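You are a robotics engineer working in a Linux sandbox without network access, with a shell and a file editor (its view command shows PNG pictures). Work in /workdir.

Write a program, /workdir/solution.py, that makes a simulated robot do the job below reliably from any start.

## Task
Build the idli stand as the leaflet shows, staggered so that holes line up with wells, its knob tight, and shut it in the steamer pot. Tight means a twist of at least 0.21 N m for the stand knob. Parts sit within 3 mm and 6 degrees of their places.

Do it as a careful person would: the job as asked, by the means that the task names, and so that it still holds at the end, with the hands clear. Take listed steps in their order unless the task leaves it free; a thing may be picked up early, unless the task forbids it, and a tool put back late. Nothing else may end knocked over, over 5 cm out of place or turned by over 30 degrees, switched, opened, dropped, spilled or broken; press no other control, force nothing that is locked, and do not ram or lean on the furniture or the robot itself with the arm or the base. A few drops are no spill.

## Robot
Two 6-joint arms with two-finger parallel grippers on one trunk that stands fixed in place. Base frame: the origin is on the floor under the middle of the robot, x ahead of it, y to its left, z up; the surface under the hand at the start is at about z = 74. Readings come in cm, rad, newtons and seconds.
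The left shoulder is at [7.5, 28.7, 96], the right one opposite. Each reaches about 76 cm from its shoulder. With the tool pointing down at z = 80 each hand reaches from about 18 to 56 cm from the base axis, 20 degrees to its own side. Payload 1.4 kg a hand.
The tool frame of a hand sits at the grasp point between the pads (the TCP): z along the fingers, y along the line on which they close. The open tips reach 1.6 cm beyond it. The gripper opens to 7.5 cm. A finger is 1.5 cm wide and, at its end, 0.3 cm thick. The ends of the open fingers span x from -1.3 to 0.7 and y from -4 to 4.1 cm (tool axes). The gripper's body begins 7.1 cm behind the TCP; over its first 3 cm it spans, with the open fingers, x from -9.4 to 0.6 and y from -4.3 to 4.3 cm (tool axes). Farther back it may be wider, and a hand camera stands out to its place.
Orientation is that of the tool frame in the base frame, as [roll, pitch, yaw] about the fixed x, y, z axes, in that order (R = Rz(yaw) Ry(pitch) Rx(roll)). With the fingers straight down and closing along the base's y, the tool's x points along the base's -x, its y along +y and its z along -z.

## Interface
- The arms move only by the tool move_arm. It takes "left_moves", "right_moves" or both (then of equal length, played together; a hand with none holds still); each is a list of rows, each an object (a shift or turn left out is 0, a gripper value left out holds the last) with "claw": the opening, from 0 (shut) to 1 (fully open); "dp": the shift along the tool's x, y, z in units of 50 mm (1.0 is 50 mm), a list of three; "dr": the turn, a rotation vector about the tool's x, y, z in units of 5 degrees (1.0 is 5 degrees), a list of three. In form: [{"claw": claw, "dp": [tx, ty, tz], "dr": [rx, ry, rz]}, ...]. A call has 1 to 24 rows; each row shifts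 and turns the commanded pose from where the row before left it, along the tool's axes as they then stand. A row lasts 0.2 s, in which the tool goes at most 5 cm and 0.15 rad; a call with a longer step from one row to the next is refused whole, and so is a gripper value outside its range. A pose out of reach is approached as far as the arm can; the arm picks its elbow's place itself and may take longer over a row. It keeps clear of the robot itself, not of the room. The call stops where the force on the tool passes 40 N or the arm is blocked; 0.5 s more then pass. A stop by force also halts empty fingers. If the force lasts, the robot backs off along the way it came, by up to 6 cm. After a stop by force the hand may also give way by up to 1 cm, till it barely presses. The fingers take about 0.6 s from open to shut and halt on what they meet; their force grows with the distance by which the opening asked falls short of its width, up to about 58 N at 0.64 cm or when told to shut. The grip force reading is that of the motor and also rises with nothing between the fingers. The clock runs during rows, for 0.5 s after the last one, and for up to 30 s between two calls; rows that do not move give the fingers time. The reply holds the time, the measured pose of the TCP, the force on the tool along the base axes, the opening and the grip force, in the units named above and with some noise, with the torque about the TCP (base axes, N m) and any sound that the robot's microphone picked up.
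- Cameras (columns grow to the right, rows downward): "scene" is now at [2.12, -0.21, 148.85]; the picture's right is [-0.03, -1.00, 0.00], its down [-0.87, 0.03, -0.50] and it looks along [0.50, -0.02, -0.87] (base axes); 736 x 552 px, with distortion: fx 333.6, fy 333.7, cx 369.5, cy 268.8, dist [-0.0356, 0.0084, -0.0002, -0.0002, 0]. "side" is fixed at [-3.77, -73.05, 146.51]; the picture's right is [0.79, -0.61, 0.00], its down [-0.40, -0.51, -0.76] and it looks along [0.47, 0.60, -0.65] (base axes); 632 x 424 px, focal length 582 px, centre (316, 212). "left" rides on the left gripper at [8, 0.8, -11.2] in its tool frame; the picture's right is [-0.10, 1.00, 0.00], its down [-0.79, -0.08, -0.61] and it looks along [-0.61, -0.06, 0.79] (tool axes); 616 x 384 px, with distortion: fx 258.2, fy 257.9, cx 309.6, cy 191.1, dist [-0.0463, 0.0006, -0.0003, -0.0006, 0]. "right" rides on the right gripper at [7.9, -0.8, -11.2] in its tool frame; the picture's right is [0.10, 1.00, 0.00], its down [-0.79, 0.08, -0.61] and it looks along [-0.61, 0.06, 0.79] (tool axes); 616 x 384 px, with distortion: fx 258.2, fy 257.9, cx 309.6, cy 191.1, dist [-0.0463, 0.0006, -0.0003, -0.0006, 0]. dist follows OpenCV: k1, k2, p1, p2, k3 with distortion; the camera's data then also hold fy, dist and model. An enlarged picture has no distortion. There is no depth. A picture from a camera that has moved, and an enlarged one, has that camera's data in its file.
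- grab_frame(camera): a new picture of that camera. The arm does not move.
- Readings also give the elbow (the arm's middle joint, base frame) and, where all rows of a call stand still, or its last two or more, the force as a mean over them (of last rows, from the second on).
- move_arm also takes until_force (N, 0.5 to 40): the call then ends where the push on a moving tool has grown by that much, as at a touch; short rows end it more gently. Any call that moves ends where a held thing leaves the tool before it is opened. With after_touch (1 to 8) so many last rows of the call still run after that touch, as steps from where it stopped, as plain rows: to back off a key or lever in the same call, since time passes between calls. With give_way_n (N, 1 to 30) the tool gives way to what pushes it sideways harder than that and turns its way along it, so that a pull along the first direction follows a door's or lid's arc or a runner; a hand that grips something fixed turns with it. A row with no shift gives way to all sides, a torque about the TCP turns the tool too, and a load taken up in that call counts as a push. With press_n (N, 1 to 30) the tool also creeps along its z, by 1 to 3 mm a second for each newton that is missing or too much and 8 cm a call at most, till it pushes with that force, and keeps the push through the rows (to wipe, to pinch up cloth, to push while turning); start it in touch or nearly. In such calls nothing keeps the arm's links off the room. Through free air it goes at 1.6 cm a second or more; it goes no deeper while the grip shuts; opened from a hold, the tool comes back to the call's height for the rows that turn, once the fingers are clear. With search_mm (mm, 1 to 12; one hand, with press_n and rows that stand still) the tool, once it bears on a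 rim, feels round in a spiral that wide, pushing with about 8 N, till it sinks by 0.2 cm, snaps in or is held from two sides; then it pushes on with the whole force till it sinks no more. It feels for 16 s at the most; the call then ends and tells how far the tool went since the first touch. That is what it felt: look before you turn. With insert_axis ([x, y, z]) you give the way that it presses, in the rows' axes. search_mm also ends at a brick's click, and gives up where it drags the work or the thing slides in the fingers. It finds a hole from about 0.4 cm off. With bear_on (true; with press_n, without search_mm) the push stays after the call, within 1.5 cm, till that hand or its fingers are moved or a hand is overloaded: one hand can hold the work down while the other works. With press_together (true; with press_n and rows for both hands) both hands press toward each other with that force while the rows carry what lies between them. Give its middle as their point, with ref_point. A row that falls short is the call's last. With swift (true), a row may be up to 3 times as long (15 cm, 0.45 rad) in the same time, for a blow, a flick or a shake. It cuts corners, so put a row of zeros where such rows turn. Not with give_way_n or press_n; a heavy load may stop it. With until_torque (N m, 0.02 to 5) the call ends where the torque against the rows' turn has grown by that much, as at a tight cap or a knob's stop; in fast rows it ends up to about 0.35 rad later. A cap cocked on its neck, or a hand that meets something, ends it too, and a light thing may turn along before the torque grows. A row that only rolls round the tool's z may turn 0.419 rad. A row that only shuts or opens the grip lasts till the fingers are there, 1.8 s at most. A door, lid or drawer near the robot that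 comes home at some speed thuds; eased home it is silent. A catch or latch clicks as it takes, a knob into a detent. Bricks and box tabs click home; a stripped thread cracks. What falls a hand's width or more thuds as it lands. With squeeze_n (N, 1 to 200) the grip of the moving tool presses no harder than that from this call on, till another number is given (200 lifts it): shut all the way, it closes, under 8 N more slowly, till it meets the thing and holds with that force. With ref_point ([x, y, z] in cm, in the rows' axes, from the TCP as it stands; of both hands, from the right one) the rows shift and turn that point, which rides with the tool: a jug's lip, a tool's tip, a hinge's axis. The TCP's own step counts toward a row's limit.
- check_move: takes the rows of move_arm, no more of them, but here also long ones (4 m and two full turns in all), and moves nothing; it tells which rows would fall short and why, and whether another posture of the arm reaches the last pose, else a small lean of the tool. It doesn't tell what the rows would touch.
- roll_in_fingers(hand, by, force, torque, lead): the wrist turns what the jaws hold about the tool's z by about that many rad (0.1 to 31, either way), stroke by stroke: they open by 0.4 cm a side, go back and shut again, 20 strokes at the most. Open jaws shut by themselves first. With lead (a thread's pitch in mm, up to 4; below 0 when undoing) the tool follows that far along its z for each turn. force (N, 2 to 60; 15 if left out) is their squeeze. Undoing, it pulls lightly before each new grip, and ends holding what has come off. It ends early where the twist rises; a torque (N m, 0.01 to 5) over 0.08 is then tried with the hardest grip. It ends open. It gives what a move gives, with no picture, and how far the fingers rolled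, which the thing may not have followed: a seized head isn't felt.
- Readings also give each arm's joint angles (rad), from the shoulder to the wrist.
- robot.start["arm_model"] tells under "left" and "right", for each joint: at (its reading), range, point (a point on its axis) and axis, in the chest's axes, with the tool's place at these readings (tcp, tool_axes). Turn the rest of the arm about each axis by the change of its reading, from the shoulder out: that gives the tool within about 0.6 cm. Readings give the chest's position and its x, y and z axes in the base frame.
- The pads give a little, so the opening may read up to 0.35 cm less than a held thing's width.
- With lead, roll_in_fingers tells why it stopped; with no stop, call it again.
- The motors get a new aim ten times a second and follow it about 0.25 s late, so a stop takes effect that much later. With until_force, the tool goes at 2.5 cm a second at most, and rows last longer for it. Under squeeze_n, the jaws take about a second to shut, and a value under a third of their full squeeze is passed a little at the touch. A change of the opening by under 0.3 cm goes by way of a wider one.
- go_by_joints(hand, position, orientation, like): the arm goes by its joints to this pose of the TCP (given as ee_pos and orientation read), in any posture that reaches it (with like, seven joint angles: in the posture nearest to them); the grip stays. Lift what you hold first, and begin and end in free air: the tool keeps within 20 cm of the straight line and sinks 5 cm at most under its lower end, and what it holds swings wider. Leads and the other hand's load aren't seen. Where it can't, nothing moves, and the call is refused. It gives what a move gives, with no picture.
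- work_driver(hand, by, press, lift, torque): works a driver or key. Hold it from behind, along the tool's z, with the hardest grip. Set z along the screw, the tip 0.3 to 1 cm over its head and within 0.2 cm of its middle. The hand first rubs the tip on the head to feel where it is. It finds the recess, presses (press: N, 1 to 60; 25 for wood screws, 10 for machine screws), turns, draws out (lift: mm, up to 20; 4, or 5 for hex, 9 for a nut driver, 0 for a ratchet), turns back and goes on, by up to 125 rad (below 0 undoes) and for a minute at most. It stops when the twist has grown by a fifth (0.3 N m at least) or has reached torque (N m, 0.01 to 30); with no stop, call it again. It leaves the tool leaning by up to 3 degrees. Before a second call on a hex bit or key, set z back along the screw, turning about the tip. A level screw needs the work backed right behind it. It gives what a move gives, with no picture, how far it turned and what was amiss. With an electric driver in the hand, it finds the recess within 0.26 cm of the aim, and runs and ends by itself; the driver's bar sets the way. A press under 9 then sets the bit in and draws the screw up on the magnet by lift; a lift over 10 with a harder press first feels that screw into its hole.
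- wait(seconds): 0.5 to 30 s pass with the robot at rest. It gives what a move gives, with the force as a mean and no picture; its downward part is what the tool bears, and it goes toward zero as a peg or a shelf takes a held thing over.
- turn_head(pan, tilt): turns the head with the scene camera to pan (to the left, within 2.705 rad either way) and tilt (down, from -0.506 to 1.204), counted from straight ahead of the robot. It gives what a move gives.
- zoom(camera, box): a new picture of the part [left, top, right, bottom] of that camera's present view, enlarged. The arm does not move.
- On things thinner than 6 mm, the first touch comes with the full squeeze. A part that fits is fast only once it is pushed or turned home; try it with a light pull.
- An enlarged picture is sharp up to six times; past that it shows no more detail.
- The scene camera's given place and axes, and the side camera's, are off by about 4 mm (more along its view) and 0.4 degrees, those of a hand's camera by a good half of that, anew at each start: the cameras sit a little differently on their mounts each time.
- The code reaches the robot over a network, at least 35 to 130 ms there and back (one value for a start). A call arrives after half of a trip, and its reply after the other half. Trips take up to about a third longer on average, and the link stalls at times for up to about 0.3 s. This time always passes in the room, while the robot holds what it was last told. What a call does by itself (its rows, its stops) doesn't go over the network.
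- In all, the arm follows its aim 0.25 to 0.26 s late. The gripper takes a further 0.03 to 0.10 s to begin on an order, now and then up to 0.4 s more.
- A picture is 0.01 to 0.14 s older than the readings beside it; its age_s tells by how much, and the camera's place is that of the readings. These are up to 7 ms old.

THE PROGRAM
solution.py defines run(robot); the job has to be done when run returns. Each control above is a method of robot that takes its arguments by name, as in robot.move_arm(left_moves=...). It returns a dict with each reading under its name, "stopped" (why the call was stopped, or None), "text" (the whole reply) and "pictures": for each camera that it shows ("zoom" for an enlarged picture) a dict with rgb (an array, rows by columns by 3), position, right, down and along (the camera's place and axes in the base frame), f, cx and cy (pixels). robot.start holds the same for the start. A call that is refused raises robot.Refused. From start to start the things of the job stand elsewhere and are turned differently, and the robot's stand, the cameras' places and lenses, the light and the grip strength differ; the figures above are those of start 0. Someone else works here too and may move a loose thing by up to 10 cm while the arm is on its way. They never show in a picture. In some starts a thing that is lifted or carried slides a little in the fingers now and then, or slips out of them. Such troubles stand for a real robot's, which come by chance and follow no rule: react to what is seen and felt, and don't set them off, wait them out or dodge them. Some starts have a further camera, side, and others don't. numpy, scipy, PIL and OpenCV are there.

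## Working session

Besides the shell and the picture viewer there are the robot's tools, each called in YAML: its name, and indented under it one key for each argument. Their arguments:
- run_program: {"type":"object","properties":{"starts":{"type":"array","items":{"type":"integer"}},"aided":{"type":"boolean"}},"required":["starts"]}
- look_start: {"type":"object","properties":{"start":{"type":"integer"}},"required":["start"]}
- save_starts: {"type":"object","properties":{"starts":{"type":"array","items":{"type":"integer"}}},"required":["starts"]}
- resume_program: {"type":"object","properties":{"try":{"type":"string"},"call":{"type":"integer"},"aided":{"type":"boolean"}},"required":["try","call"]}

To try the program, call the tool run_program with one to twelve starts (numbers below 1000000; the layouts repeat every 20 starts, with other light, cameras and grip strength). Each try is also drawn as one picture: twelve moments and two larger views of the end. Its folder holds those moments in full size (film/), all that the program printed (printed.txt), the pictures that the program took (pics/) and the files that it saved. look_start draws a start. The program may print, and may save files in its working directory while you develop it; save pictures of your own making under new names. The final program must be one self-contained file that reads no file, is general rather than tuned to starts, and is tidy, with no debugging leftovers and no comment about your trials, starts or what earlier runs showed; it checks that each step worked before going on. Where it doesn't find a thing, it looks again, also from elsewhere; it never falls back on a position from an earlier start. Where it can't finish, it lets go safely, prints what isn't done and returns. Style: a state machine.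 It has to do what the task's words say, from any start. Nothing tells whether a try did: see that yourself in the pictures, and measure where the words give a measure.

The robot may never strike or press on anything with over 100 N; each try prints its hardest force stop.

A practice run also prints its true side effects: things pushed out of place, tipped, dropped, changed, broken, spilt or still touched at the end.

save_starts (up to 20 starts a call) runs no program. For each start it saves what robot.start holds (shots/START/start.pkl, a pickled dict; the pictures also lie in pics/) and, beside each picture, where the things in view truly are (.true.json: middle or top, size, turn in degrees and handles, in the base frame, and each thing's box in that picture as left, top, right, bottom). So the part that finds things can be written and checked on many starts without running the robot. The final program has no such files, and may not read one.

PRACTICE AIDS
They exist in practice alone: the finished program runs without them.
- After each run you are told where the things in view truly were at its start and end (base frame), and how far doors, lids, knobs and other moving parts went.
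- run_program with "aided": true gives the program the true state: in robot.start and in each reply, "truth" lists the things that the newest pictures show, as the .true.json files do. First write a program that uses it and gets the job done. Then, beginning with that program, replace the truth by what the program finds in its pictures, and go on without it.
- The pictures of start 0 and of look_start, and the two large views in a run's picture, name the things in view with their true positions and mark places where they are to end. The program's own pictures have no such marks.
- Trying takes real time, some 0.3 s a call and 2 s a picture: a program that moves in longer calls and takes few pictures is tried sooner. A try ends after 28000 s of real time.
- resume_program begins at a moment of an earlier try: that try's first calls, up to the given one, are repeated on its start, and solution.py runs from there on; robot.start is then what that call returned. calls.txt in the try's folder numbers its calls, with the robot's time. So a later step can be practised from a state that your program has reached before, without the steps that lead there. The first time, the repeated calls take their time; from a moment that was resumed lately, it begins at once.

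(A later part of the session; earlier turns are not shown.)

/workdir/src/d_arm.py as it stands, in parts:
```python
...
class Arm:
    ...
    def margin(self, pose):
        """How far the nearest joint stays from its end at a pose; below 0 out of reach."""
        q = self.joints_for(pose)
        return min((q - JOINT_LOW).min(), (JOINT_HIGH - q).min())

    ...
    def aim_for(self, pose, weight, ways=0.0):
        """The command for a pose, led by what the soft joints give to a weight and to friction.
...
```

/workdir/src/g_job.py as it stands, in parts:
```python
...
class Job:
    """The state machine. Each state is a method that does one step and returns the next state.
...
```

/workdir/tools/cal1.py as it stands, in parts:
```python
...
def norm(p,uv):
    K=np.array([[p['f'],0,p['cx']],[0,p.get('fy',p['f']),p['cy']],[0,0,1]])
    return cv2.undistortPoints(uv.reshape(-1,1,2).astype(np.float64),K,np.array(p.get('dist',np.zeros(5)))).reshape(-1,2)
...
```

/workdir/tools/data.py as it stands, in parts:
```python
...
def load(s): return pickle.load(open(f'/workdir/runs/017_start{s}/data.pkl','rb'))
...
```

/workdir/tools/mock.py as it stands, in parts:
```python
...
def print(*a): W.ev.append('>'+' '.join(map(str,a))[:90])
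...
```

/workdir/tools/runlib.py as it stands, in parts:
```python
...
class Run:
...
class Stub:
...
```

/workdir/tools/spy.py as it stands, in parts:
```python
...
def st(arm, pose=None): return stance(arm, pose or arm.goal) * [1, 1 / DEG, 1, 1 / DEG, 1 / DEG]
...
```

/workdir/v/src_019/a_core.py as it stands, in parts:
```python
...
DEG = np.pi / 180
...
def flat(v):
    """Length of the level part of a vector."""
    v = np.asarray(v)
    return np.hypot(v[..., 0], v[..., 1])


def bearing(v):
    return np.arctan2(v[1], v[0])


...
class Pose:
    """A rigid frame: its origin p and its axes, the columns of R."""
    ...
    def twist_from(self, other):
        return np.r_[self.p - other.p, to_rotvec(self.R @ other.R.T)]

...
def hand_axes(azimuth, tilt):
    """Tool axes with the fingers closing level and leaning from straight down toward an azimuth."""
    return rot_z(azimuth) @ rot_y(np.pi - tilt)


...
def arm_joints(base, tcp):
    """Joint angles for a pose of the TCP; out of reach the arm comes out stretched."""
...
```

```bash
cd /workdir && awk '/^== tighten/{f=1} f' runs/022_start63/log.txt | grep -v "fit \|turn -8" | sed -E 's/ +/ /g' | cut -c1-175 | sed -n 8,120p
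```

```text
 state at call 613
 scene tiers 4 top_spacer False covered False plates 0 spacers 0 knob False
 plate [41.88 1.26 87.56] yaw -1 lean 0.1
== pick call 623 t 769 real 1983 cpu 58
 built stand [41.92 1.26 88.8 ] right [47.76 41.03 90.7 0. 55. ] -> put_in_pot
 settle 624 [41.84 1.32 93.77] lag [ 0.19 0.03 -0.07 -0.03 0.19 -0.17] F [-0.7 -0.3 2. ] T [-0.06 0.07 0.03] trim [0. 0. 0.]
 sight built stand [41.9 1.15 88.73] off [-0.03 -0.11 -0.07] ERR [-0.2 -0.35 -0.07] tilt 0
 slide 626 [41.94 1.24 91.63] lag [ 0.06 -0. -0. -0.05 0.17 0.01] F [3.9 2.5 0.5] T [-0.05 0.11 0. ]
 slide 627 [41.99 1.07 90.48] lag [ 0.01 0.17 0.16 0.07 -0.24 0.06] F [-1.7 0. 1.4] T [-0.04 0.01 0.01]
 settle 628 [41.95 1.16 90.58] lag [ 0.05 0.08 0.06 0.21 -0.13 -0.17] F [-1.2 -1.2 -1. ] T [ 0.03 0.06 -0.03] trim [0.13 0.12 0.05]
 grip 629 opening 2.81 [41.95 1.19 90.6 ] lag [ 0.05 0.05 0.04 0.19 0. -0.14] F [ 0.1 -1.1 -0.8] T [ 0.1 -0.01 0.01]
 bear 6.3 630 [42.09 1.21 90.83] lag [-0.09 0.03 -0.19 -0.05 0.4 0.02] F [ 0.3 -0.8 -4.6] T [-0.04 0.09 0.07]
== put_in_pot call 630 t 784 real 2011 cpu 59
 slide 631 [42.21 1.32 93.86] lag [-0.21 -0.08 -0.23 -0.47 0.48 0.11] F [-0.4 -0.6 -9. ] T [ 0.07 -0.07 -0.01]
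 settle 633 [ 64.8 -22.24 108.35] lag [ 0.02 -0.12 0.04 -0.08 0.06 0.22] F [-15.1 -3.5 -15.2] T [ 0.04 -0.06 0.03] trim [-0.01 0.32 -0.14]
 track True [ 64.58 -21.98 106.76] yaw -34 lean 0.4 ERR [-0.32 -0.18 0.26] tilt 1
 slide 635 [ 65. -22.41 108.01] lag [-0.02 -0.21 0.06 -0.08 -0.02 -0.34] F [-6.4 -0.3 -9.9] T [-0.01 -0.09 0.02]
 settle 636 [ 64.98 -22.64 108.09] lag [-0. 0.02 -0.01 0.04 0. 0.2 ] F [11.3 1.3 -0.4] T [-0.05 0.09 0.04] trim [-0.02 0.21 -0.11]
 track True [ 64.69 -22.1 106.37] yaw -34 lean 0.1 ERR [-0.31 -0.1 0.27] tilt 0
 slide 638 [ 64.98 -22.69 102.88] lag [ 0.05 -0.22 0.06 0.03 -0.29 -0.07] F [-0.8 -0.7 -6.3] T [-0.06 0.16 0. ]
 ! 639 move_arm stopped in row 2 (right hand): the arm was blocked; the commanded pose is now the measured one ['stopped in row 2 (right hand): the arm was blocked; the comman
== recover call 639 t 798 real 2057 cpu 59 the right arm was stopped: stopped in row 2 (right hand): the arm was blocked; the commanded pose is now the measured one
== look call 639 t 798 real 2057 cpu 59
 slide 640 [ 63.62 -23.02 111.76] lag [-0.07 0.04 -3.2 -0.86 6.32 -0.07] F [-11.7 -1. -12.6] T [ 0.03 -0.11 -0.01]
 state at call 641
 scene tiers 0 top_spacer False covered False plates 0 spacers 0 knob False
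 pot [ 63.21 -22.96 74.02] yaw 0 lean 0.4
== put_in_pot call 656 t 805 real 2120 cpu 61
 settle 659 [ 63.64 -23.42 108.11] lag [-0.14 -0.08 0.13 0.19 -0.25 0.06] F [ 4.7 -0.6 -2.9] T [0.02 0.08 0.04] trim [-0.44 0.13 -3.12]
 track True [ 63.43 -23.19 106.4 ] yaw -35 lean 0.2 ERR [-0.37 -0.19 0.2 ] tilt 0
 slide 661 [ 63.56 -23.04 108.09] lag [-0.14 -0.16 0.01 -0.13 -0. -0.1 ] F [ -7.7 -0.3 -10.2] T [-0.09 0.07 -0.02]
 settle 662 [ 63.55 -23.14 108.11] lag [-0.13 -0.05 -0.01 0.12 0.08 -0.19] F [ 1. 0.5 -5.7] T [ 0.03 -0.02 0.03] trim [-0.51 0.05 -3.12]
 track True [ 63.31 -22.64 106.45] yaw -34 lean 0.1 ERR [-0.39 -0.14 0.25] tilt 0
 slide 664 [ 63.54 -23.35 108.06] lag [-0.09 -0.11 -0.01 0.03 -0.08 -0.1 ] F [ 5.1 0.8 -3.4] T [0.01 0.07 0. ]
 settle 664 [ 63.54 -23.35 108.06] lag [-0.09 -0.11 -0.01 0.03 -0.08 -0.1 ] F [ 5.1 0.8 -3.4] T [0.01 0.07 0. ] trim [-0.51 0.05 -3.12]
 track True [ 63.3 -22.83 106.36] yaw -34 lean 0.1 ERR [-0.3 -0.13 0.26] tilt 0
 slide 666 [ 64.06 -23.35 102.83] lag [-0.62 -0.14 0.1 0.02 -0.07 -0.08] F [ 7.7 0.4 -2.3] T [-0.03 0.12 -0.03]
 settle 667 [ 63.58 -23.46 102.87] lag [-0.14 -0.03 0.06 0.02 -0.06 -0.08] F [ 5. 0.2 -3.8] T [-0.01 0.04 -0.01] trim [-1.07 -0.07 -3.03]
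 ! 668 move_arm stopped in row 5 (right hand): the arm was blocked; the commanded pose is now the measured one ['stopped in row 5 (right hand): the arm was blocked; the comman
== recover call 668 t 825 real 2190 cpu 62 the right arm was stopped: stopped in row 5 (right hand): the arm was blocked; the commanded pose is now the measured one
== look call 668 t 825 real 2190 cpu 62
 slide 669 [ 61.86 -23.63 111.58] lag [ 0.36 0.12 -3.03 -0.79 6.44 0.07] F [ 6.9 0.5 -2.6] T [ 0.03 -0.1 -0.04]
 state at call 670
 scene tiers 0 top_spacer False covered False plates 0 spacers 0 knob False
 pot [ 61.85 -23.25 74.03] yaw 0 lean 0.4
== put_in_pot call 685 t 833 real 2264 cpu 64
 settle 687 [ 62.27 -23.71 108.01] lag [-0.19 -0.06 0.22 0.09 0.15 0.31] F [-4.1 -0.7 -8.7] T [-0.03 0.02 0.05] trim [ 0.27 0.04 -2.67]
 track True [ 62.04 -23.45 106.37] yaw -35 lean 0.6 ERR [-0.36 -0.15 0.27] tilt 1
 slide 689 [ 62.44 -23.35 108.24] lag [-0.34 -0.16 -0.28 -0.13 0.55 -0.09] F [ -8.2 -1.4 -12.5] T [-0.07 -0.05 0.02]
 settle 691 [ 62.2 -23.53 107.87] lag [-0.1 0.02 0.08 -0.08 -0.02 -0.14] F [ 3. 1.2 -4. ] T [ 0.04 -0.03 -0.03] trim [-0.15 -0.1 -2.89]
 track True [ 62. -23.04 106.16] yaw -34 lean 0.1 ERR [-0.3 -0.14 0.26] tilt 0
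 slide 693 [ 62.53 -23.76 102.87] lag [-0.5 0.03 0.08 -0.08 -0.31 0.3 ] F [11.8 1.2 -1.4] T [-0.1 0.17 0.02]
 settle 694 [ 62.11 -23.7 103.11] lag [-0.08 -0.03 -0.17 0.2 0.23 -0.28] F [ 5.2 0.2 -4.3] T [-0.03 0.05 -0.02] trim [-0.59 -0.07 -2.82]
 slide 695 [ 62.58 -23.71 97.09] lag [-0.54 -0.02 -0.15 -0.12 -0.21 -0.1 ] F [ 0.6 0.6 -3.9] T [-0.02 0.2 0. ]
 settle 697 [ 62.1 -23.81 96.98] lag [-0.06 0.07 -0.03 0.01 0.22 0.13] F [ 2.9 0.7 -6.2] T [ 0.02 -0.01 0.05] trim [-1.34 -0.17 -2.73]
 slide 698 [ 62.47 -23.53 91.53] lag [-0.43 -0.2 -0.08 -0.05 -0.13 -0.06] F [-2.7 -0.3 -4.7] T [0. 0.11 0.02]
 settle 700 [ 62.13 -23.71 91.46] lag [-0.09 -0.02 -0.01 -0. 0.22 -0.09] F [ 2.1 -0.9 -7.4] T [-0.02 -0.04 0.04] trim [-1.82 -0.32 -2.74]
 track True [ 62. -23.35 89.79] yaw -35 lean 0.2 ERR [-0.3 -0.15 0.29] tilt 0
 slide 702 [ 62.1 -23.7 91.43] lag [-0.12 0.09 -0.02 -0.01 0.23 -0.17] F [ 3.5 0.2 -6.4] T [-0.02 0.03 0.03]
 settle 704 [ 62.01 -23.63 91.46] lag [-0.03 0.02 -0.06 -0.01 0.01 0.19] F [ 2.9 0.3 -6.8] T [-0.01 -0.03 0.04] trim [-1.94 -0.28 -2.77]
 track True [ 61.9 -23.4 89.8] yaw -35 lean 0.1 ERR [-0.3 -0.2 0.3] tilt 0
 slide 706 [ 62.01 -23.51 91.43] lag [-0.05 0.03 -0.04 0.21 0.11 -0.01] F [ 1.3 -0.5 -6.6] T [ 0.02 -0.03 -0.02]
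 settle 708 [ 61.98 -23.48 91.41] lag [-0.02 0. -0.02 0. 0.03 0.07] F [ 1.7 -0.2 -5.7] T [ 0.05 -0.01 -0.04] trim [-1.99 -0.24 -2.81]
 track True [ 61.88 -23.28 89.74] yaw -35 lean 0.0 ERR [-0.32 -0.18 0.24] tilt 0
 slide 710 [ 62.1 -23.55 91.31] lag [-0.14 0.07 -0.42 -0.04 0.43 0.18] F [ 0.8 0.2 -5. ] T [-0.02 0.05 -0.03]
 bear 0.0 711 [ 61.93 -23.49 90.77] lag [ 0.03 0.01 0.12 0.26 -0.28 0.11] F [0.5 0. 1.6] T [0.01 0.24 0. ]
 release 712 opening 4.51 [ 62.18 -23.52 91.16] lag [-0.22 0.04 -0.27 0. 0.32 0.11] F [-1.6 0.2 -0.8] T [ 0.01 -0.03 -0.02]
 slide 713 [ 61.87 -23.43 95.1 ] lag [ 0.1 -0.05 -0.21 -0. 0.37 -0. ] F [-1.9 0.1 -3.8] T [-0.01 -0.13 0.05]
== look call 713 t 870 real 2400 cpu 66
 state at call 715
 scene tiers 4 top_spacer False covered False plates 0 spacers 0 knob False
 stand [ 62.14 -23.31 74.4 ] yaw 0 lean 0.0
 plate [ 61.96 -23.24 88.08] yaw -35 lean 0.2
 knob [ 62.13 -23.29 89.2 ] yaw 0 lean 0.0
== pick call 724 t 876 real 2422 cpu 67
 built stand [ 62.14 -23.31 89.2 ] right [56.67 6.79 91.1 0. 55. ] -> put_in_pot
 settle 725 [ 62.24 -23.09 94.4 ] lag [ 0.03 -0.2 -0.3 -0.19 0.32 0.05] F [ 1.2 -0.1 3.1] T [0. 0.14 0.1 ] trim [0. 0. 0.]
 sight built stand [ 61.84 -23.6 88.89] off [-0.3 -0.29 -0.31] ERR [-0.36 -0.6 -0.31] tilt 0
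 slide 727 [ 61.96 -23.66 91.81] lag [ 0.02 0.07 -0.02 0. -0.08 -0.25] F [-7.3 -0.2 -0.3] T [-0.04 -0.02 0.02]
 slide 728 [ 61.98 -23.49 90.77] lag [-0.01 -0.09 0.02 0.06 -0.23 0.15] F [0.5 0.2 1.4] T [-0.02 0.09 -0.01]
 settle 728 [ 61.98 -23.49 90.77] lag [-0.01 -0.09 0.02 0.06 -0.23 0.15] F [0.5 0.2 1.4] T [-0.02 0.09 -0.01] trim [ 0.05 -0.02 -0.12]
 grip 729 opening 2.82 [ 61.99 -23.45 90.73] lag [-0.01 -0.13 0.06 0.04 -0.06 0.09] F [-0.8 -0.5 1.5] T [-0.02 -0.04 0.03]
 bear 6.3 730 [ 62.11 -23.47 91.1 ] lag [-0.13 -0.12 -0.31 0.05 0.57 -0.11] F [ 4.8 1. -7.1] T [ 0.03 -0.07 0.03]
== put_in_pot call 730 t 889 real 2447 cpu 67
 slide 731 [ 62.04 -23.1 91.36] lag [-0.07 0. 0.22 0.03 0.11 -0.04] F [-0.7 -0.1 -7.4] T [ 0. -0.1 0.09]
 settle 735 [ 62.09 -23.05 91.78] lag [-0.12 -0.05 -0.19 0.05 0.17 -0.05] F [ 2.6 0. -6.3] T [ 0.01 0.02 -0.01] trim [-0.07 0.01 0.06]
 track True [ 61.96 -22.9 90.07] yaw -35 lean 0.4 ERR [-0.24 -0.2 0.17] tilt 0
 slide 737 [ 61.98 -23.19 91.53] lag [-0.04 -0.23 -0.08 -0.11 0.1 -0.21] F [ 4.6 0.7 -5.6] T [ 0. 0.08 -0.07]
 settle 741 [ 62.03 -23.44 91.61] lag [-0.09 0.02 -0.16 -0.05 0.17 0.05] F [ 0. -0.6 -9.1] T [-0.09 -0.09 0.01] trim [-0.07 -0.07 0.06]
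 track True [ 61.9 -23.09 89.85] yaw -34 lean 0.2 ERR [-0.3 -0.19 0.15] tilt 0
 slide 743 [ 62.02 -23.58 91.56] lag [-0.06 -0.02 -0.06 -0.08 0.25 -0.13] F [ 1.1 0.6 -5.3] T [-0.03 -0.01 -0.02]
 settle 744 [ 61.97 -23.65 91.5 ] lag [-0.01 0.05 -0.01 0.26 0.05 0.23] F [ 0.6 -0.3 -6.8] T [-0.03 -0.07 0.01] trim [-0.1 -0.08 0.03]
 track True [ 61.84 -23.31 89.81] yaw -35 lean 0.2 ERR [-0.26 -0.21 0.21] tilt 0
 slide 746 [ 62.02 -23.67 91.49] lag [-0.06 0.07 -0.06 0.08 0.21 0.13] F [ 2.7 0.7 -5.2] T [ 0. 0.09 -0.05]
 settle 747 [ 61.94 -23.58 91.41] lag [ 0.03 -0.03 0.02 -0.07 0.08 -0.11] F [ 1.2 0.5 -7.1] T [-0.03 0. -0.02] trim [-0.13 -0.05 -0. ]
 track True [ 61.81 -23.2 89.75] yaw -35 lean 0.1 ERR [-0.29 -0.2 0.25] tilt 0
 ! 749 move_arm stopped in row 2 (right hand): the arm was blocked; the commanded pose is now the measured one ['stopped in row 2 (right hand): the arm was blocked; the comman
== recover call 749 t 906 real 2518 cpu 68 the right arm was stopped: stopped in row 2 (right hand): the arm was blocked; the commanded pose is now the measured one
== look call 749 t 906 real 2518 cpu 68
 slide 750 [ 61.73 -23.55 108.85] lag [-0.04 -0.03 -0.47 -0.05 0.91 0.05] F [-11.8 -1.9 -13.8] T [ 0.02 -0.1 0.03]
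 state at call 751
 scene tiers 0 top_spacer False covered False plates 0 spacers 0 knob False
== put_in_pot call 765 t 915 real 2583 cpu 70
 settle 767 [ 61.97 -23.72 108.05] lag [ 0.02 0.1 0.14 0.21 -0.51 -0.06] F [-4.4 -0.8 -8.3] T [ 0.03 -0.01 0. ] trim [-0.03 -0.08 -0.6 ]
 track True [ 61.67 -23.27 106.42] yaw -34 lean 0.5 ERR [-0.33 -0.17 0.22] tilt 0
 slide 769 [ 62.2 -23.57 108.29] lag [-0.05 -0.14 -0.26 0.04 0.38 -0.2 ] F [11.3 1.8 0. ] T [0.06 0.17 0.04]
 settle 770 [ 62.18 -23.8 108.06] lag [-0.03 0.09 -0.03 0.05 -0.08 0.04] F [ -9. 0.3 -11.1] T [ 0.05 -0.09 0.03] trim [-0.05 -0.15 -0.73]
 track True [ 61.88 -23.27 106.45] yaw -34 lean 0.0 ERR [-0.32 -0.17 0.25] tilt 0
 slide 772 [ 62.22 -23.77 102.5 ] lag [-0.07 -0. 0.34 0.02 -0.45 -0.12] F [ 6.6 0.2 -3.8] T [-0.03 0.09 0. ]
 settle 772 [ 62.22 -23.77 102.5 ] lag [-0.07 -0. 0.34 0.02 -0.45 -0.12] F [ 6.6 0.2 -3.8] T [-0.03 0.09 0. ] trim [-0.05 -0.15 -0.73]
 slide 773 [ 62.34 -23.86 96.76] lag [-0.19 0.09 0.08 0.25 -0.37 0.32] F [ 2.1 0.4 -4. ] T [-0.02 0.13 0.04]
 settle 775 [ 62.15 -23.76 96.68] lag [-0. -0.01 0.16 0.16 -0.32 -0.17] F [ 2.4 1.4 -6. ] T [ 0.03 -0.01 -0.04] trim [-0.4 -0.07 -0.55]
 slide 776 [ 62.04 -23.8 91.35] lag [ 0.11 0.03 -0. 0.02 -0.21 -0.19] F [-0.2 0.3 -3.4] T [-0.03 0.14 0.01]
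```

```bash
cd /workdir && grep -l "was blocked" runs/*/log.txt; for f in $(grep -l "was blocked" runs/*/log.txt | grep -v 022_); do echo "--- $f"; grep -B2 -A1 "^ *!.*was blocked" $f | sed -E 's/ +/ /g' | cut -c1-170 | head -14; done; grep -m1 "was blocked" runs/022_start63/log.txt; python3 - <<'E'
import json,glob
for n in range(20):
    T=json.load(open(f'/workdir/shots/{n}/pics/000_scene.true.json'))['things']
    print(n,[t['centre'][:2] for t in T if t['name']=='steamer pot'],end='; ')
E
```

```text
runs/009_start4/log.txt
runs/019_start43/log.txt
runs/019_start46/log.txt
runs/019_start47/log.txt
runs/022_start63/log.txt
--- runs/009_start4/log.txt
78 open right [ 49.8 -50.49 80.67] miss [ 0.48 -0.1 0.3 -0.37 -1.04 0.17] F [-0.4 -0.2 -1.4] T [0.05 0.04 0.01] w 5.5 None
[([50.1, -50.4, 77.8], -94.0, 0, [74.0, 81.7])] [([56.1, -3.7, 75.0], -36.0, 0, [74.0, 76.0]), ([33.6, -5.7, 75.0], 133.0, 0, [74.0, 76.0]), ([27.9, -31.3, 75.0], -114.0,
 ! 86 move_arm stopped in row 2 (right hand): the arm was blocked (hand on something outside); the commanded pose is now the measured one ['stops so far: 1', 'stopped in 
 ! 87 move_arm None ['stops so far: 1']
--
 ! 215 move_arm None ['stops so far: 1']
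215 plate1 low 3.5 left [ 49.68 -19.45 89.4 ] miss [ -3.42 3.95 -10.74 12.87 10.88 -0.17] F [-3.3 4.3 13.3] T [-0.09 0.16 -0.18] w 1.72 None
 ! 216 move_arm stopped in row 3 (left hand): the arm was blocked (hand on something outside); the commanded pose is now the measured one ['stops so far: 2', 'stopped in 
216 open left [ 50.36 -19.63 90.27] miss [ -4.11 4.14 -11.61 14.69 12.55 -0.84] F [0.5 0.6 0.8] T [-0.09 -0.06 0.02] w 2.96 stopped in row 3 (left hand): the arm was bloc
--- runs/019_start43/log.txt
 turn -12 792 [47.77 3.27 89.26] lag [ 0.39 -0.01 1.63 -1.28 -1.48 -0.15] F [ 0.2 -0.3 30.3] T [-0.16 0.01 0.13]
 turn -12 793 [47.89 3.48 89.23] lag [ 0.27 -0.16 1.67 -1.32 -1.4 -0.12] F [-2.7 1.3 29.9] T [-0.15 -0.09 0.13]
 ! 794 move_arm stopped in row 1 (left hand): the arm was blocked; the commanded pose is now the measured one ['stopped in row 1 (left hand): the arm was blocked; the com
== recover call 794 t 758 real 2663 cpu 59 the left arm was stopped: stopped in row 1 (left hand): the arm was blocked; the commanded pose is now the measured one
--
 grip 892 opening 2.84 [50.5 2.71 90.83] lag [-0.15 0.02 0.24 -0.48 0.06 0.11] F [ 1.8 -1.4 0.2] T [-0.04 -0.03 0. ]
 grip 893 opening 2.81 [50.5 2.7 90.83] lag [-0.15 0.03 0.24 -0.48 0.06 0.11] F [ 3. -2.4 0.9] T [0.03 0.08 0.03]
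 ! 899 move_arm stopped in row 1 (left hand): the arm was blocked; the commanded pose is now the measured one ['stopped in row 1 (left hand): the arm was blocked; the com
== recover call 899 t 907 real 3265 cpu 62 the left arm was stopped: stopped in row 1 (left hand): the arm was blocked; the commanded pose is now the measured one
--
 turn -12 955 [54.87 1.95 90.24] lag [-2.64 -0.16 0.88 -1.98 0.75 -2.98] F [ 0.2 3.6 17.3] T [-0.22 0.01 0.14]
 turn -12 956 [55.59 1.86 90.13] lag [-3.36 -0.07 1. -1.1 1.7 -3.76] F [-3.4 5.6 13.6] T [-0.37 0.06 0.1 ]
 ! 957 move_arm stopped in row 5 (left hand): the arm was blocked; the commanded pose is now the measured one ['stopped in row 5 (left hand): the arm was blocked; the com
== recover call 957 t 995 real 3618 cpu 65 the left arm was stopped: stopped in row 5 (left hand): the arm was blocked; the commanded pose is now the measured one
--- runs/019_start46/log.txt
 grip 484 opening 2.87 [ 52.95 -13. 90.22] lag [ 0.11 -0.03 0.09 0.03 -0.48 0.08] F [-4. -1.3 -0.1] T [ 0.01 -0.16 -0.03]
 grip 485 opening 2.82 [ 52.96 -13.01 90.22] lag [ 0.1 -0.02 0.08 0.03 -0.48 0.08] F [1. 0.1 1.2] T [ 0.02 -0.13 0.02]
 ! 491 move_arm stopped in row 1 (right hand): the arm was blocked; the commanded pose is now the measured one ['stopped in row 1 (right hand): the arm was blocked; the c
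== recover call 491 t 591 real 2247 cpu 36 the right arm was stopped: stopped in row 1 (right hand): the arm was blocked; the commanded pose is now the measured one
--
 turn -12 642 [59.43 -9.78 89.39] lag [-0.67 -0.71 0.82 -2.56 1.11 -2.2 ] F [-3.2 -0.5 18.5] T [ 0.03 -0.14 0.28]
 turn -12 643 [59.81 -9.36 89.34] lag [-1.06 -1.12 0.87 -2.67 2.22 -3.08] F [-0.5 -0.6 18. ] T [ 0.06 -0.01 0.3 ]
 ! 644 move_arm stopped in row 5 (right hand): the arm was blocked; the commanded pose is now the measured one ['stopped in row 5 (right hand): the arm was blocked; the c
== recover call 644 t 821 real 3040 cpu 44 the right arm was stopped: stopped in row 5 (right hand): the arm was blocked; the commanded pose is now the measured one
--
 turn -12 679 [61.47 -8.35 89.04] lag [-0.32 -0.58 1.19 -0.82 0.15 -2.69] F [-2.2 -1.7 18.7] T [-0.01 -0.12 0.32]
 turn -12 680 [61.84 -8.05 89.03] lag [-0.7 -0.87 1.2 -1.03 1.15 -3.7 ] F [-1.5 -1.2 18.5] T [-0.2 0.02 0.35]
 ! 681 move_arm stopped in row 5 (right hand): the arm was blocked; the commanded pose is now the measured one ['stopped in row 5 (right hand): the arm was blocked; the c
== recover call 681 t 866 real 3182 cpu 46 the right arm was stopped: stopped in row 5 (right hand): the arm was blocked; the commanded pose is now the measured one
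--- runs/019_start47/log.txt
 grip 618 opening 2.84 [56.43 -1.67 89.97] lag [-0.01 -0. 0.63 0.24 -0.58 -0.45] F [-5.1 0.3 -0.2] T [ 0.01 -0.13 -0.01]
 grip 619 opening 2.81 [56.43 -1.67 89.97] lag [-0.01 -0. 0.63 0.24 -0.58 -0.39] F [-0.7 0.1 0.2] T [ 0.01 -0.11 0.03]
 ! 624 move_arm stopped in row 2 (right hand): the arm was blocked; the commanded pose is now the measured one ['stopped in row 2 (right hand): the arm was blocked; the c
== recover call 624 t 724 real 2396 cpu 44 the right arm was stopped: stopped in row 2 (right hand): the arm was blocked; the commanded pose is now the measured one
 ! 625 move_arm stopped in row 5 (right hand): the arm was blocked; the commanded pose is now the measured one ['stopped in row 5 (right hand): the arm was blocked; the c
== look call 625 t 726 real 2407 cpu 44
  ! 639 move_arm stopped in row 2 (right hand): the arm was blocked; the commanded pose is now the measured one ['stopped in row 2 (right hand): the arm was blocked; the commanded pose is now the measured one']
0 [[54.7, -27.0]]; 1 [[49.7, -37.0]]; 2 [[49.7, -37.0]]; 3 [[64.7, -22.0]]; 4 [[49.7, -27.0]]; 5 [[54.7, -27.0]]; 6 [[54.7, -37.0]]; 7 [[54.7, -27.0]]; 8 [[44.7, -32.0]]; 9 [[49.7, -27.0]]; 10 [[54.7, -27.0]]; 11 [[44.7, -37.0]]; 12 [[54.7, -17.0]]; 13 [[54.7, -32.0]]; 14 [[54.7, -22.0]]; 15 [[44.7, -37.0]]; 16 [[54.7, -22.0]]; 17 [[54.7, -37.0]]; 18 [[54.7, -37.0]]; 19 [[49.7, -32.0]]; 
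```

```bash
cd /workdir && cat > v/t10.py <<'E'
exec(open('/workdir/tools/runlib.py').read())
def d(n,side,p,tilt,w,swing=0,tag=''):
    R=Run(n); st=R.dev['states'][max(R.dev['states'])]; job=Job(Stub(R.dev['start'])); a=job.arms[side=='r']; a.error=st['arms'][side=='r']['error']
    p=np.array(p); pose=Pose(p,hand_axes(bearing(p-a.base)+swing*DEG,tilt*DEG)); A,B=a.aim_for(pose,w),a.aim_for(pose,0)
    t=A.twist_from(B); print(n,tag,'reach %.0f'%flat(p-a.base),'w',w,'dq',np.round(arm_joints(a.base,A)-arm_joints(a.base,B),3),'dp %.1f'%np.linalg.norm(t[:3]),'dr %.1f'%(np.linalg.norm(t[3:])/DEG),'q',np.round(arm_joints(a.base,A),2),'margin %.2f'%a.margin(pose))
for z in (108,102.9,97,91.4): d('022_start63','r',[64,-23,z],55,6.3,tag='blocked')
d('022_start65','r',[55,-27,102],40,6.3); d('022_start65','r',[55,-27,91.4],40,6.3)
for sw in (80,0): 
  d('022_start66','r',[46.3,-15.4,90.2],16,-24,sw); d('022_start63','l',[41.4,1,90.2],6,-24,sw)
E
python3 v/t10.py; grep -h -A1 "^== pick" runs/022_start6[567]/log.txt runs/022_start76/log.txt | grep "built stand"; grep -n "blocked" -B3 runs/019_start46/calls.txt | head -5; grep -A3 "def tighten" -A22 v/src_019/g_job.py | head -40
```

```text
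022_start63 blocked reach 58 w 6.3 dq [ 0.   -0.04 -0.03 -0.12 -0.    0.  ] dp 6.4 dr 11.4 q [ 0.12  0.5   0.89  0.54 -0.02  0.01] margin 0.47
022_start63 blocked reach 58 w 6.3 dq [ 0.   -0.04 -0.04 -0.12 -0.    0.  ] dp 6.6 dr 11.5 q [ 0.12  0.44  1.18  0.3  -0.02  0.01] margin 0.77
022_start63 blocked reach 58 w 6.3 dq [ 0.   -0.04 -0.04 -0.12 -0.    0.  ] dp 6.8 dr 11.5 q [ 0.12  0.45  1.41  0.07 -0.02  0.01] margin 0.99
022_start63 blocked reach 58 w 6.3 dq [ 0.   -0.04 -0.03 -0.12 -0.    0.  ] dp 6.8 dr 11.4 q [ 0.12  0.5   1.56 -0.13 -0.02  0.01] margin 1.14
022_start65  reach 49 w 6.3 dq [-0.   -0.04 -0.03 -0.08 -0.    0.  ] dp 4.3 dr 8.2 q [ 0.04  0.36  1.2   0.75 -0.04  0.04] margin 0.71
022_start65  reach 49 w 6.3 dq [-0.   -0.04 -0.03 -0.08 -0.    0.  ] dp 4.6 dr 8.2 q [ 0.04  0.37  1.61  0.33 -0.04  0.04] margin 1.13
022_start66  reach 43 w -24 dq [ 0.    0.12  0.08  0.01 -0.01  0.  ] dp 7.5 dr 12.2 q [ 0.36  0.77  1.26  1.27 -0.26 -1.38] margin 0.27
022_start63  reach 46 w -24 dq [-0.    0.13  0.08  0.   -0.07  0.  ] dp 8.1 dr 12.7 q [-0.63  0.91  1.04  1.35 -0.18 -1.33] margin 0.19
022_start66  reach 43 w -24 dq [ 0.    0.12  0.08  0.06 -0.01  0.  ] dp 8.3 dr 15.1 q [0.36 0.69 1.4  1.03 0.02 0.01] margin 0.56
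022_start63  reach 46 w -24 dq [-0.    0.13  0.07 -0.04  0.01 -0.  ] dp 7.6 dr 9.2 q [-0.69  1.04  0.8   1.33 -0.01 -0.  ] margin 0.17
    built stand [38.18  0.94 88.8 ] right [44.58 43.89 90.7  -0.   40.  ] -> put_in_pot
    built stand [ 54.35 -26.59  89.2 ] right [48.4   4.05 91.1   0.   40.  ] -> put_in_pot
    built stand [ 54.42 -26.41  89.2 ] right [48.49  4.27 91.1   0.   40.  ] -> put_in_pot
    built stand [ 46.39 -15.24  88.8 ] right [43.04 20.08 90.7   0.   47.  ] -> put_in_pot
    built stand [37.65 -0.96 88.8 ] right [42.97 42.54 90.7   0.   47.  ] -> put_in_pot
    built stand [ 53.99 -26.79  89.2 ] right [48.02  3.82 91.1   0.   40.  ] -> put_in_pot
    built stand [ 53.92 -26.68  89.2 ] right [47.96  3.96 91.1   0.   40.  ] -> put_in_pot
    built stand [ 53.96 -26.72  89.2 ] right [48.   3.9 91.1  0.  40. ] -> put_in_pot
    built stand [ 53.96 -26.86  89.2 ] right [47.98  3.73 91.1   0.   40.  ] -> put_in_pot
    built stand [34.3   4.49 88.8 ] right [44.66 50.63 90.7   0.   47.  ] -> put_in_pot
    def tighten(self):
        """Presses the stand onto the table, so that it can't turn along, and twists the knob tight."""
        stroke = self.stroke
        arm, friction = stroke.arm, max(np.median(stroke.frictions), 0.0)
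        for press in (20, 26, 32):
            self.close_on(arm, KNOB, BUILT_STAND.squeeze)
            arm.bear(-press)
            twists = []
            while len(twists) < min(stroke.angle, 100 * DEG) / (12 * DEG) - 1 and max(twists, default=0) < TIGHT_TWIST:
                arm.turn_about(stroke.plate.p, -12 * DEG, 3 * DEG)
                twists.append(arm.torque[2] - friction)
            arm.bear(0.0)
            self.tight = max(twists) >= TIGHT_TWIST or np.median(twists[-3:]) >= LOOSE_TWIST
            if self.tight:
                self.let_go(arm, KNOB.opening)
                return self.look
            arm.grip(KNOB.opening)
            self.take_knob(arm)
        raise Trouble("the knob doesn't get tight")

    # Endings.

    def recover(self, trouble):
```

```bash
cd /workdir && for s in 67 65; do echo "--- $s"; awk '/^== put_in_pot/{f=1} /-> cover/{f=0} f' runs/022_start$s/log.txt | grep -v "fit \|settle\|state at\|scene\|==\|knob" | sed -E 's/ +/ /g; s/ F \[.*//' | grep -B1 "bear 0.0\|track\|release\|stand \[\|plate \[\|pot \[" | grep -v "^--" | cut -c1-130 | tail -48; grep -m1 "pot \[" <(sed -n 14,30p runs/022_start$s/log.txt); done
```

```text
--- 67
 release 542 opening 4.53 [ 53.84 -27. 90.83] lag [ 0.2 0.05 0.26 0.18 -0.66 0.05]
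 slide 543 [ 53.85 -27.01 94.81] lag [ 0.18 0.05 0.28 0.16 -0.56 -0.06]
 plate [ 53.98 -26.71 87.83] yaw 33 lean 0.2
 built stand [ 53.92 -26.68 89.2 ] right [47.96 3.96 91.1 0. 40. ] -> put_in_pot
 sight built stand [ 53.76 -26.85 88.75] off [-0.17 -0.17 -0.45] ERR [-0.54 0.05 -0.45] tilt 0
 slide 559 [ 54.48 -26.8 91.85] lag [-0.12 0. -0.13 0.01 0.39 -0.17]
 track True [ 54.56 -26.67 89.77] yaw 33 lean 0.5 ERR [-0.24 0.23 -0.13] tilt 0
 slide 562 [ 54.26 -26.87 91.64] lag [-0.13 -0. 0.03 -0.17 0.02 0.2 ]
 track True [ 54.37 -26.71 89.78] yaw 33 lean 0.1 ERR [-0.13 0.19 -0.12] tilt 0
 slide 568 [ 54.18 -26.93 91.78] lag [-0.05 -0.02 -0.07 -0.07 0.02 -0.05]
 track True [ 54.37 -26.72 89.72] yaw 33 lean 0.1 ERR [-0.13 0.18 -0.18] tilt 0
 slide 574 [ 54.17 -26.96 91.73] lag [-0.04 -0.05 -0.02 -0.09 0.04 -0. ]
 track True [ 54.34 -26.76 89.67] yaw 33 lean 0.0 ERR [-0.16 0.24 -0.13] tilt 0
 slide 580 [ 54.08 -26.97 91.12] lag [ 0.06 -0.03 0.09 -0.02 0.16 -0.04]
 bear 0.0 581 [ 53.85 -26.99 90.84] lag [ 0.29 -0.01 0.37 0.08 -0.63 -0.01]
 release 582 opening 4.50 [ 54.05 -27.11 91. ] lag [ 0.09 0.11 0.21 0.17 -0.24 -0.06]
 slide 583 [ 53.86 -26.93 94.97] lag [ 0.28 -0.07 0.24 0.24 -0.46 -0.03]
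 plate [ 54.02 -26.75 87.83] yaw 33 lean 0.2
 built stand [ 53.96 -26.72 89.2 ] right [48. 3.9 91.1 0. 40. ] -> put_in_pot
 sight built stand [ 53.77 -26.9 88.75] off [-0.19 -0.18 -0.45] ERR [-0.53 0.1 -0.45] tilt 0
 slide 599 [ 54.45 -26.66 91.83] lag [-0.14 -0.05 -0.18 -0.05 0.49 -0.04]
 track True [ 54.52 -26.65 89.82] yaw 33 lean 0.4 ERR [-0.18 0.15 -0.18] tilt 0
 slide 602 [ 54.18 -26.8 91.6 ] lag [-0.14 -0.03 -0.04 -0.25 -0.18 -0.09]
 track True [ 54.29 -26.64 89.68] yaw 33 lean 0.1 ERR [-0.21 0.16 -0.12] tilt 0
 slide 606 [ 54.09 -26.9 91.45] lag [ 0.05 -0.06 0.14 -0.08 0.11 -0.07]
 track True [ 54.33 -26.67 89.78] yaw 33 lean 0.2 ERR [-0.27 0.23 -0.12] tilt 0
 slide 610 [ 54.16 -27.02 91.61] lag [-0.03 -0.01 -0.07 -0.1 0.02 -0.03]
 track True [ 54.38 -26.72 89.77] yaw 33 lean 0.2 ERR [-0.22 0.18 -0.13] tilt 0
 slide 617 [ 54.18 -27.06 91.34] lag [-0.07 -0. -0.29 0. 0.28 0.03]
 bear 0.0 618 [ 53.84 -27.18 90.76] lag [ 0.28 0.12 0.29 0.07 -0.57 0.15]
 release 619 opening 4.49 [ 53.99 -27.09 90.83] lag [ 0.12 0.03 0.22 0.12 -0.17 -0.01]
 slide 620 [ 53.97 -27.21 94.8 ] lag [ 0.15 0.14 0.25 0.05 -0.35 0.26]
 plate [ 54.03 -26.9 87.82] yaw 33 lean 0.1
 built stand [ 53.96 -26.86 89.2 ] right [47.98 3.73 91.1 0. 40. ] -> put_in_pot
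 sight built stand [ 53.78 -27.06 88.73] off [-0.18 -0.2 -0.47] ERR [-0.52 0.04 -0.47] tilt 0
 slide 636 [ 54.35 -26.83 91.72] lag [-0.06 0.02 -0.12 -0.16 0.62 0. ]
 track True [ 54.62 -26.8 89.93] yaw 33 lean 0.3 ERR [-0.18 0.2 -0.17] tilt 0
 slide 638 [ 54.37 -26.68 91.66] lag [-0.3 -0.1 -0.16 -0.12 0.5 -0.06]
 track True [ 54.37 -26.56 89.84] yaw 33 lean 0.4 ERR [-0.23 0.24 -0.06] tilt 0
 slide 644 [ 54.16 -26.99 91.57] lag [-0.05 -0.01 -0.09 -0.13 0.07 -0.17]
 track True [ 54.31 -26.84 89.71] yaw 33 lean 0.1 ERR [-0.29 0.26 -0.09] tilt 0
 slide 650 [ 54.11 -26.92 91.45] lag [ 0.03 -0.1 0.02 -0.13 -0.01 -0.26]
 track True [ 54.37 -26.96 89.69] yaw 32 lean 0.3 ERR [-0.23 0.24 -0.11] tilt 0
 slide 657 [ 54.32 -26.88 91.16] lag [-0.21 0.03 -0.19 0.22 0.27 0.11]
 bear 0.0 658 [ 54.02 -27.01 90.71] lag [ 0.09 0.16 0.27 0.2 -0.53 0.21]
 release 659 opening 4.50 [ 54.03 -26.88 90.71] lag [ 0.08 0.02 0.26 0.25 -0.52 0.13]
 slide 660 [ 53.91 -27.01 94.7 ] lag [ 0.2 0.15 0.27 0.21 -0.59 0.32]
 plate [ 54.31 -26.78 87.83] yaw 33 lean 0.2
--- 65
 slide 636 [38.19 0.72 93.54] lag [-0.1 0.06 -0.02 0.25 -0.05 0.14]
 track True [ 54.67 -26.36 106.41] yaw 4 lean 0.4 ERR [-0.13 0.34 0.01] tilt 0
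 slide 642 [ 54.37 -26.95 91.52] lag [ 0.12 0.08 -0.04 -0.06 0.02 -0.08]
 track True [ 54.62 -26.7 89.68] yaw 4 lean 0.1 ERR [-0.08 0.3 -0.02] tilt 0
 slide 646 [ 54.38 -26.94 91.48] lag [ 0.03 0.12 0. -0. -0.06 0.11]
 track True [ 54.55 -26.73 89.67] yaw 4 lean 0.2 ERR [-0.05 0.37 -0.03] tilt 0
 slide 649 [ 54.54 -26.62 91.51] lag [-0.09 -0.03 -0.03 0.04 0.26 -0.06]
 track True [ 54.59 -26.56 89.7 ] yaw 4 lean 0.0 ERR [-0.11 0.34 -0. ] tilt 0
 slide 655 [ 54.53 -26.67 91.23] lag [-0.08 0.01 -0.25 0.17 0.15 0.05]
 bear 0.0 656 [ 54.22 -26.73 90.77] lag [ 0.23 0.08 0.21 0.1 -0.64 0.09]
 release 657 opening 4.48 [ 54.4 -26.65 90.94] lag [ 0.05 -0. 0.04 0.17 -0.13 0.22]
 slide 658 [ 54.55 -26.68 94.8 ] lag [-0.09 0.02 0.18 0.17 -0.02 0.16]
 stand [ 54.35 -26.59 74.4 ] yaw 0 lean 0.0
 plate [ 54.41 -26.62 87.83] yaw 4 lean 0.1
 built stand [ 54.35 -26.59 89.2 ] right [48.4 4.05 91.1 0. 40. ] -> put_in_pot
 sight built stand [ 54.29 -26.75 88.88] off [-0.06 -0.16 -0.32] ERR [-0.21 0.25 -0.32] tilt 0
 slide 677 [ 54.48 -26.78 91.68] lag [ 0.04 0.09 -0.13 -0.2 -0.09 -0.07]
 track True [ 54.58 -26.65 89.84] yaw 4 lean 0.4 ERR [-0.12 0.35 -0.06] tilt 0
 slide 680 [ 54.48 -26.59 91.45] lag [-0.01 -0.02 0.03 0.12 -0.09 0.06]
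 track True [ 54.6 -26.54 89.65] yaw 4 lean 0.2 ERR [-0.1 0.36 -0.05] tilt 0
 slide 682 [ 54.44 -26.65 90.9 ] lag [0.03 0.05 0.07 0.03 0.03 0.1 ]
 bear 0.0 683 [ 54.29 -26.58 90.74] lag [ 0.18 -0.02 0.24 0.04 -0.37 -0.18]
 release 684 opening 4.53 [ 54.47 -26.7 90.85] lag [-0. 0.09 0.12 0.07 0.03 0.14]
 slide 685 [ 54.45 -26.56 94.89] lag [ 0.02 -0.04 0.09 0.07 0.14 0.08]
 plate [ 54.48 -26.44 87.83] yaw 4 lean 0.1
 built stand [ 54.42 -26.41 89.2 ] right [48.49 4.27 91.1 0. 40. ] -> put_in_pot
 sight built stand [ 54.51 -26.74 88.83] off [ 0.09 -0.33 -0.37] ERR [-0.09 0.06 -0.37] tilt 0
 slide 704 [ 54.39 -26.48 91.37] lag [ 0.1 -0.02 0.16 -0.17 -0.4 0.09]
 track True [ 54.46 -26.47 89.68] yaw 4 lean 0.8 ERR [-0.04 0.33 -0.12] tilt 1
 slide 707 [ 54.62 -26.6 91.5 ] lag [-0.08 -0.03 -0.06 0.08 -0.08 0.01]
 track True [ 54.61 -26.45 89.83] yaw 5 lean 0.1 ERR [-0.09 0.35 -0.07] tilt 0
 slide 713 [ 54.55 -26.71 91.39] lag [-0. -0.02 0.02 -0.08 0.08 0.06]
 track True [ 54.56 -26.44 89.7 ] yaw 4 lean 0.1 ERR [-0.04 0.36 -0. ] tilt 0
 slide 715 [ 54.52 -26.68 91.38] lag [ 0.05 -0.16 0.02 0.05 -0.05 -0.26]
 track True [ 54.62 -26.65 89.72] yaw 4 lean 0.0 ERR [-0.08 0.35 -0.08] tilt 0
 slide 724 [ 54.68 -26.75 91.12] lag [-0.12 0.04 -0.25 0.08 0.25 -0.02]
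 bear 0.0 725 [ 54.5 -26.78 90.68] lag [ 0.05 0.08 0.19 0.13 -0.31 0.19]
 release 726 opening 4.53 [ 54.57 -26.73 90.76] lag [-0.01 0.03 0.11 0.13 -0.03 0.07]
 slide 727 [ 54.56 -26.8 94.87] lag [-0.01 0.1 0. 0.08 0.08 0.21]
 plate [ 54.58 -26.65 87.85] yaw 4 lean 0.1
```

```bash
cd /workdir && grep -h "slip_on" runs/022_*/log.txt | awk '{print $2}' | sort | uniq -c; for s in 63 64 65 66 67 73 76; do echo -n "$s: "; grep -h "slip_on\|-> thread" runs/022_start$s/log.txt | awk '/thread/{printf " %s%s:",substr($1,1,2),""} /slip_on/{printf "%s",substr($2,1,1)}'; echo; done; grep -B42 "recover.*doesn't go" runs/022_start65/log.txt | grep -v "fit \|slide" | sed -E 's/ +/ /g; s/ F \[.*//' | cut -c1-150
```

```text
     27 False
     58 True
63:  sp:T pl:T sp:T pl:T sp:T pl:T sp:T pl:T kn:T
64:  sp:FT pl:T sp:T pl: pl:FFFFT sp:T pl:T sp:T
65:  sp:T pl:T sp:FFFT pl:T sp:FFFFT pl:FFT sp:FFFFFFT pl:T kn:T
66:  sp:T pl:T sp:T pl:T sp:T pl:T sp:T pl:T kn:FFT
67:  sp:T pl:T sp:T pl:T sp:T pl:T sp:T pl:T kn:T
73:  sp:T pl:T sp:T pl:T sp:T pl:T
76:  sp:FT pl:T sp:FT pl:FT sp:FT pl:T sp:FT pl: pl:T kn:T
 slip_on False [ 0.36 -0.1 0.04]
 track True [56.96 2.53 92.37] yaw 47 lean 0.3 ERR [-0.24 0.13 0.07] tilt 1
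 rod [56.83 2.17 90.34] off [ 0.04 -0.25 0.04] [ 57.93 -28.4 93.72 6.38 39.52] ERR [-0.17 0.07 0.04] tilt 0
 slip_on False [ 0.17 -0.11 -0.13]
 track True [56.52 2.38 92.37] yaw 40 lean 0.1 ERR [-0.18 0.38 0.07] tilt 1
 rod [56.91 2.4 90.32] off [ 0.12 -0.02 0.02] [ 57.66 -28.74 93.72 2.17 39.42] ERR [-0.09 0.3 0.02] tilt 0
 slip_on False [ 0.23 -0.16 0.01]
 track True [57.06 2.37 92.29] yaw 39 lean 0.6 ERR [-0.14 0.27 0.09] tilt 1
 rod [56.92 2.3 90.35] off [ 0.13 -0.13 0.05] [ 58.25 -28.49 93.72 5.06 39.37] ERR [-0.08 0.2 0.05] tilt 0
 slip_on False [ 0.29 -0.1 0.01]
 track True [56.79 2.67 92.24] yaw 36 lean 0.4 ERR [-0.31 0.17 0.04] tilt 1
 rod [56.83 2.2 90.31] off [ 0.04 -0.22 0.01] [ 57.97 -28.33 93.72 8.82 39.57] ERR [-0.17 0.1 0.01] tilt 0
 slip_on False [ 0.25 -0.21 0.08]
== recover call 388 t 393 real 952 cpu 36 the spacer doesn't go onto the rod
```

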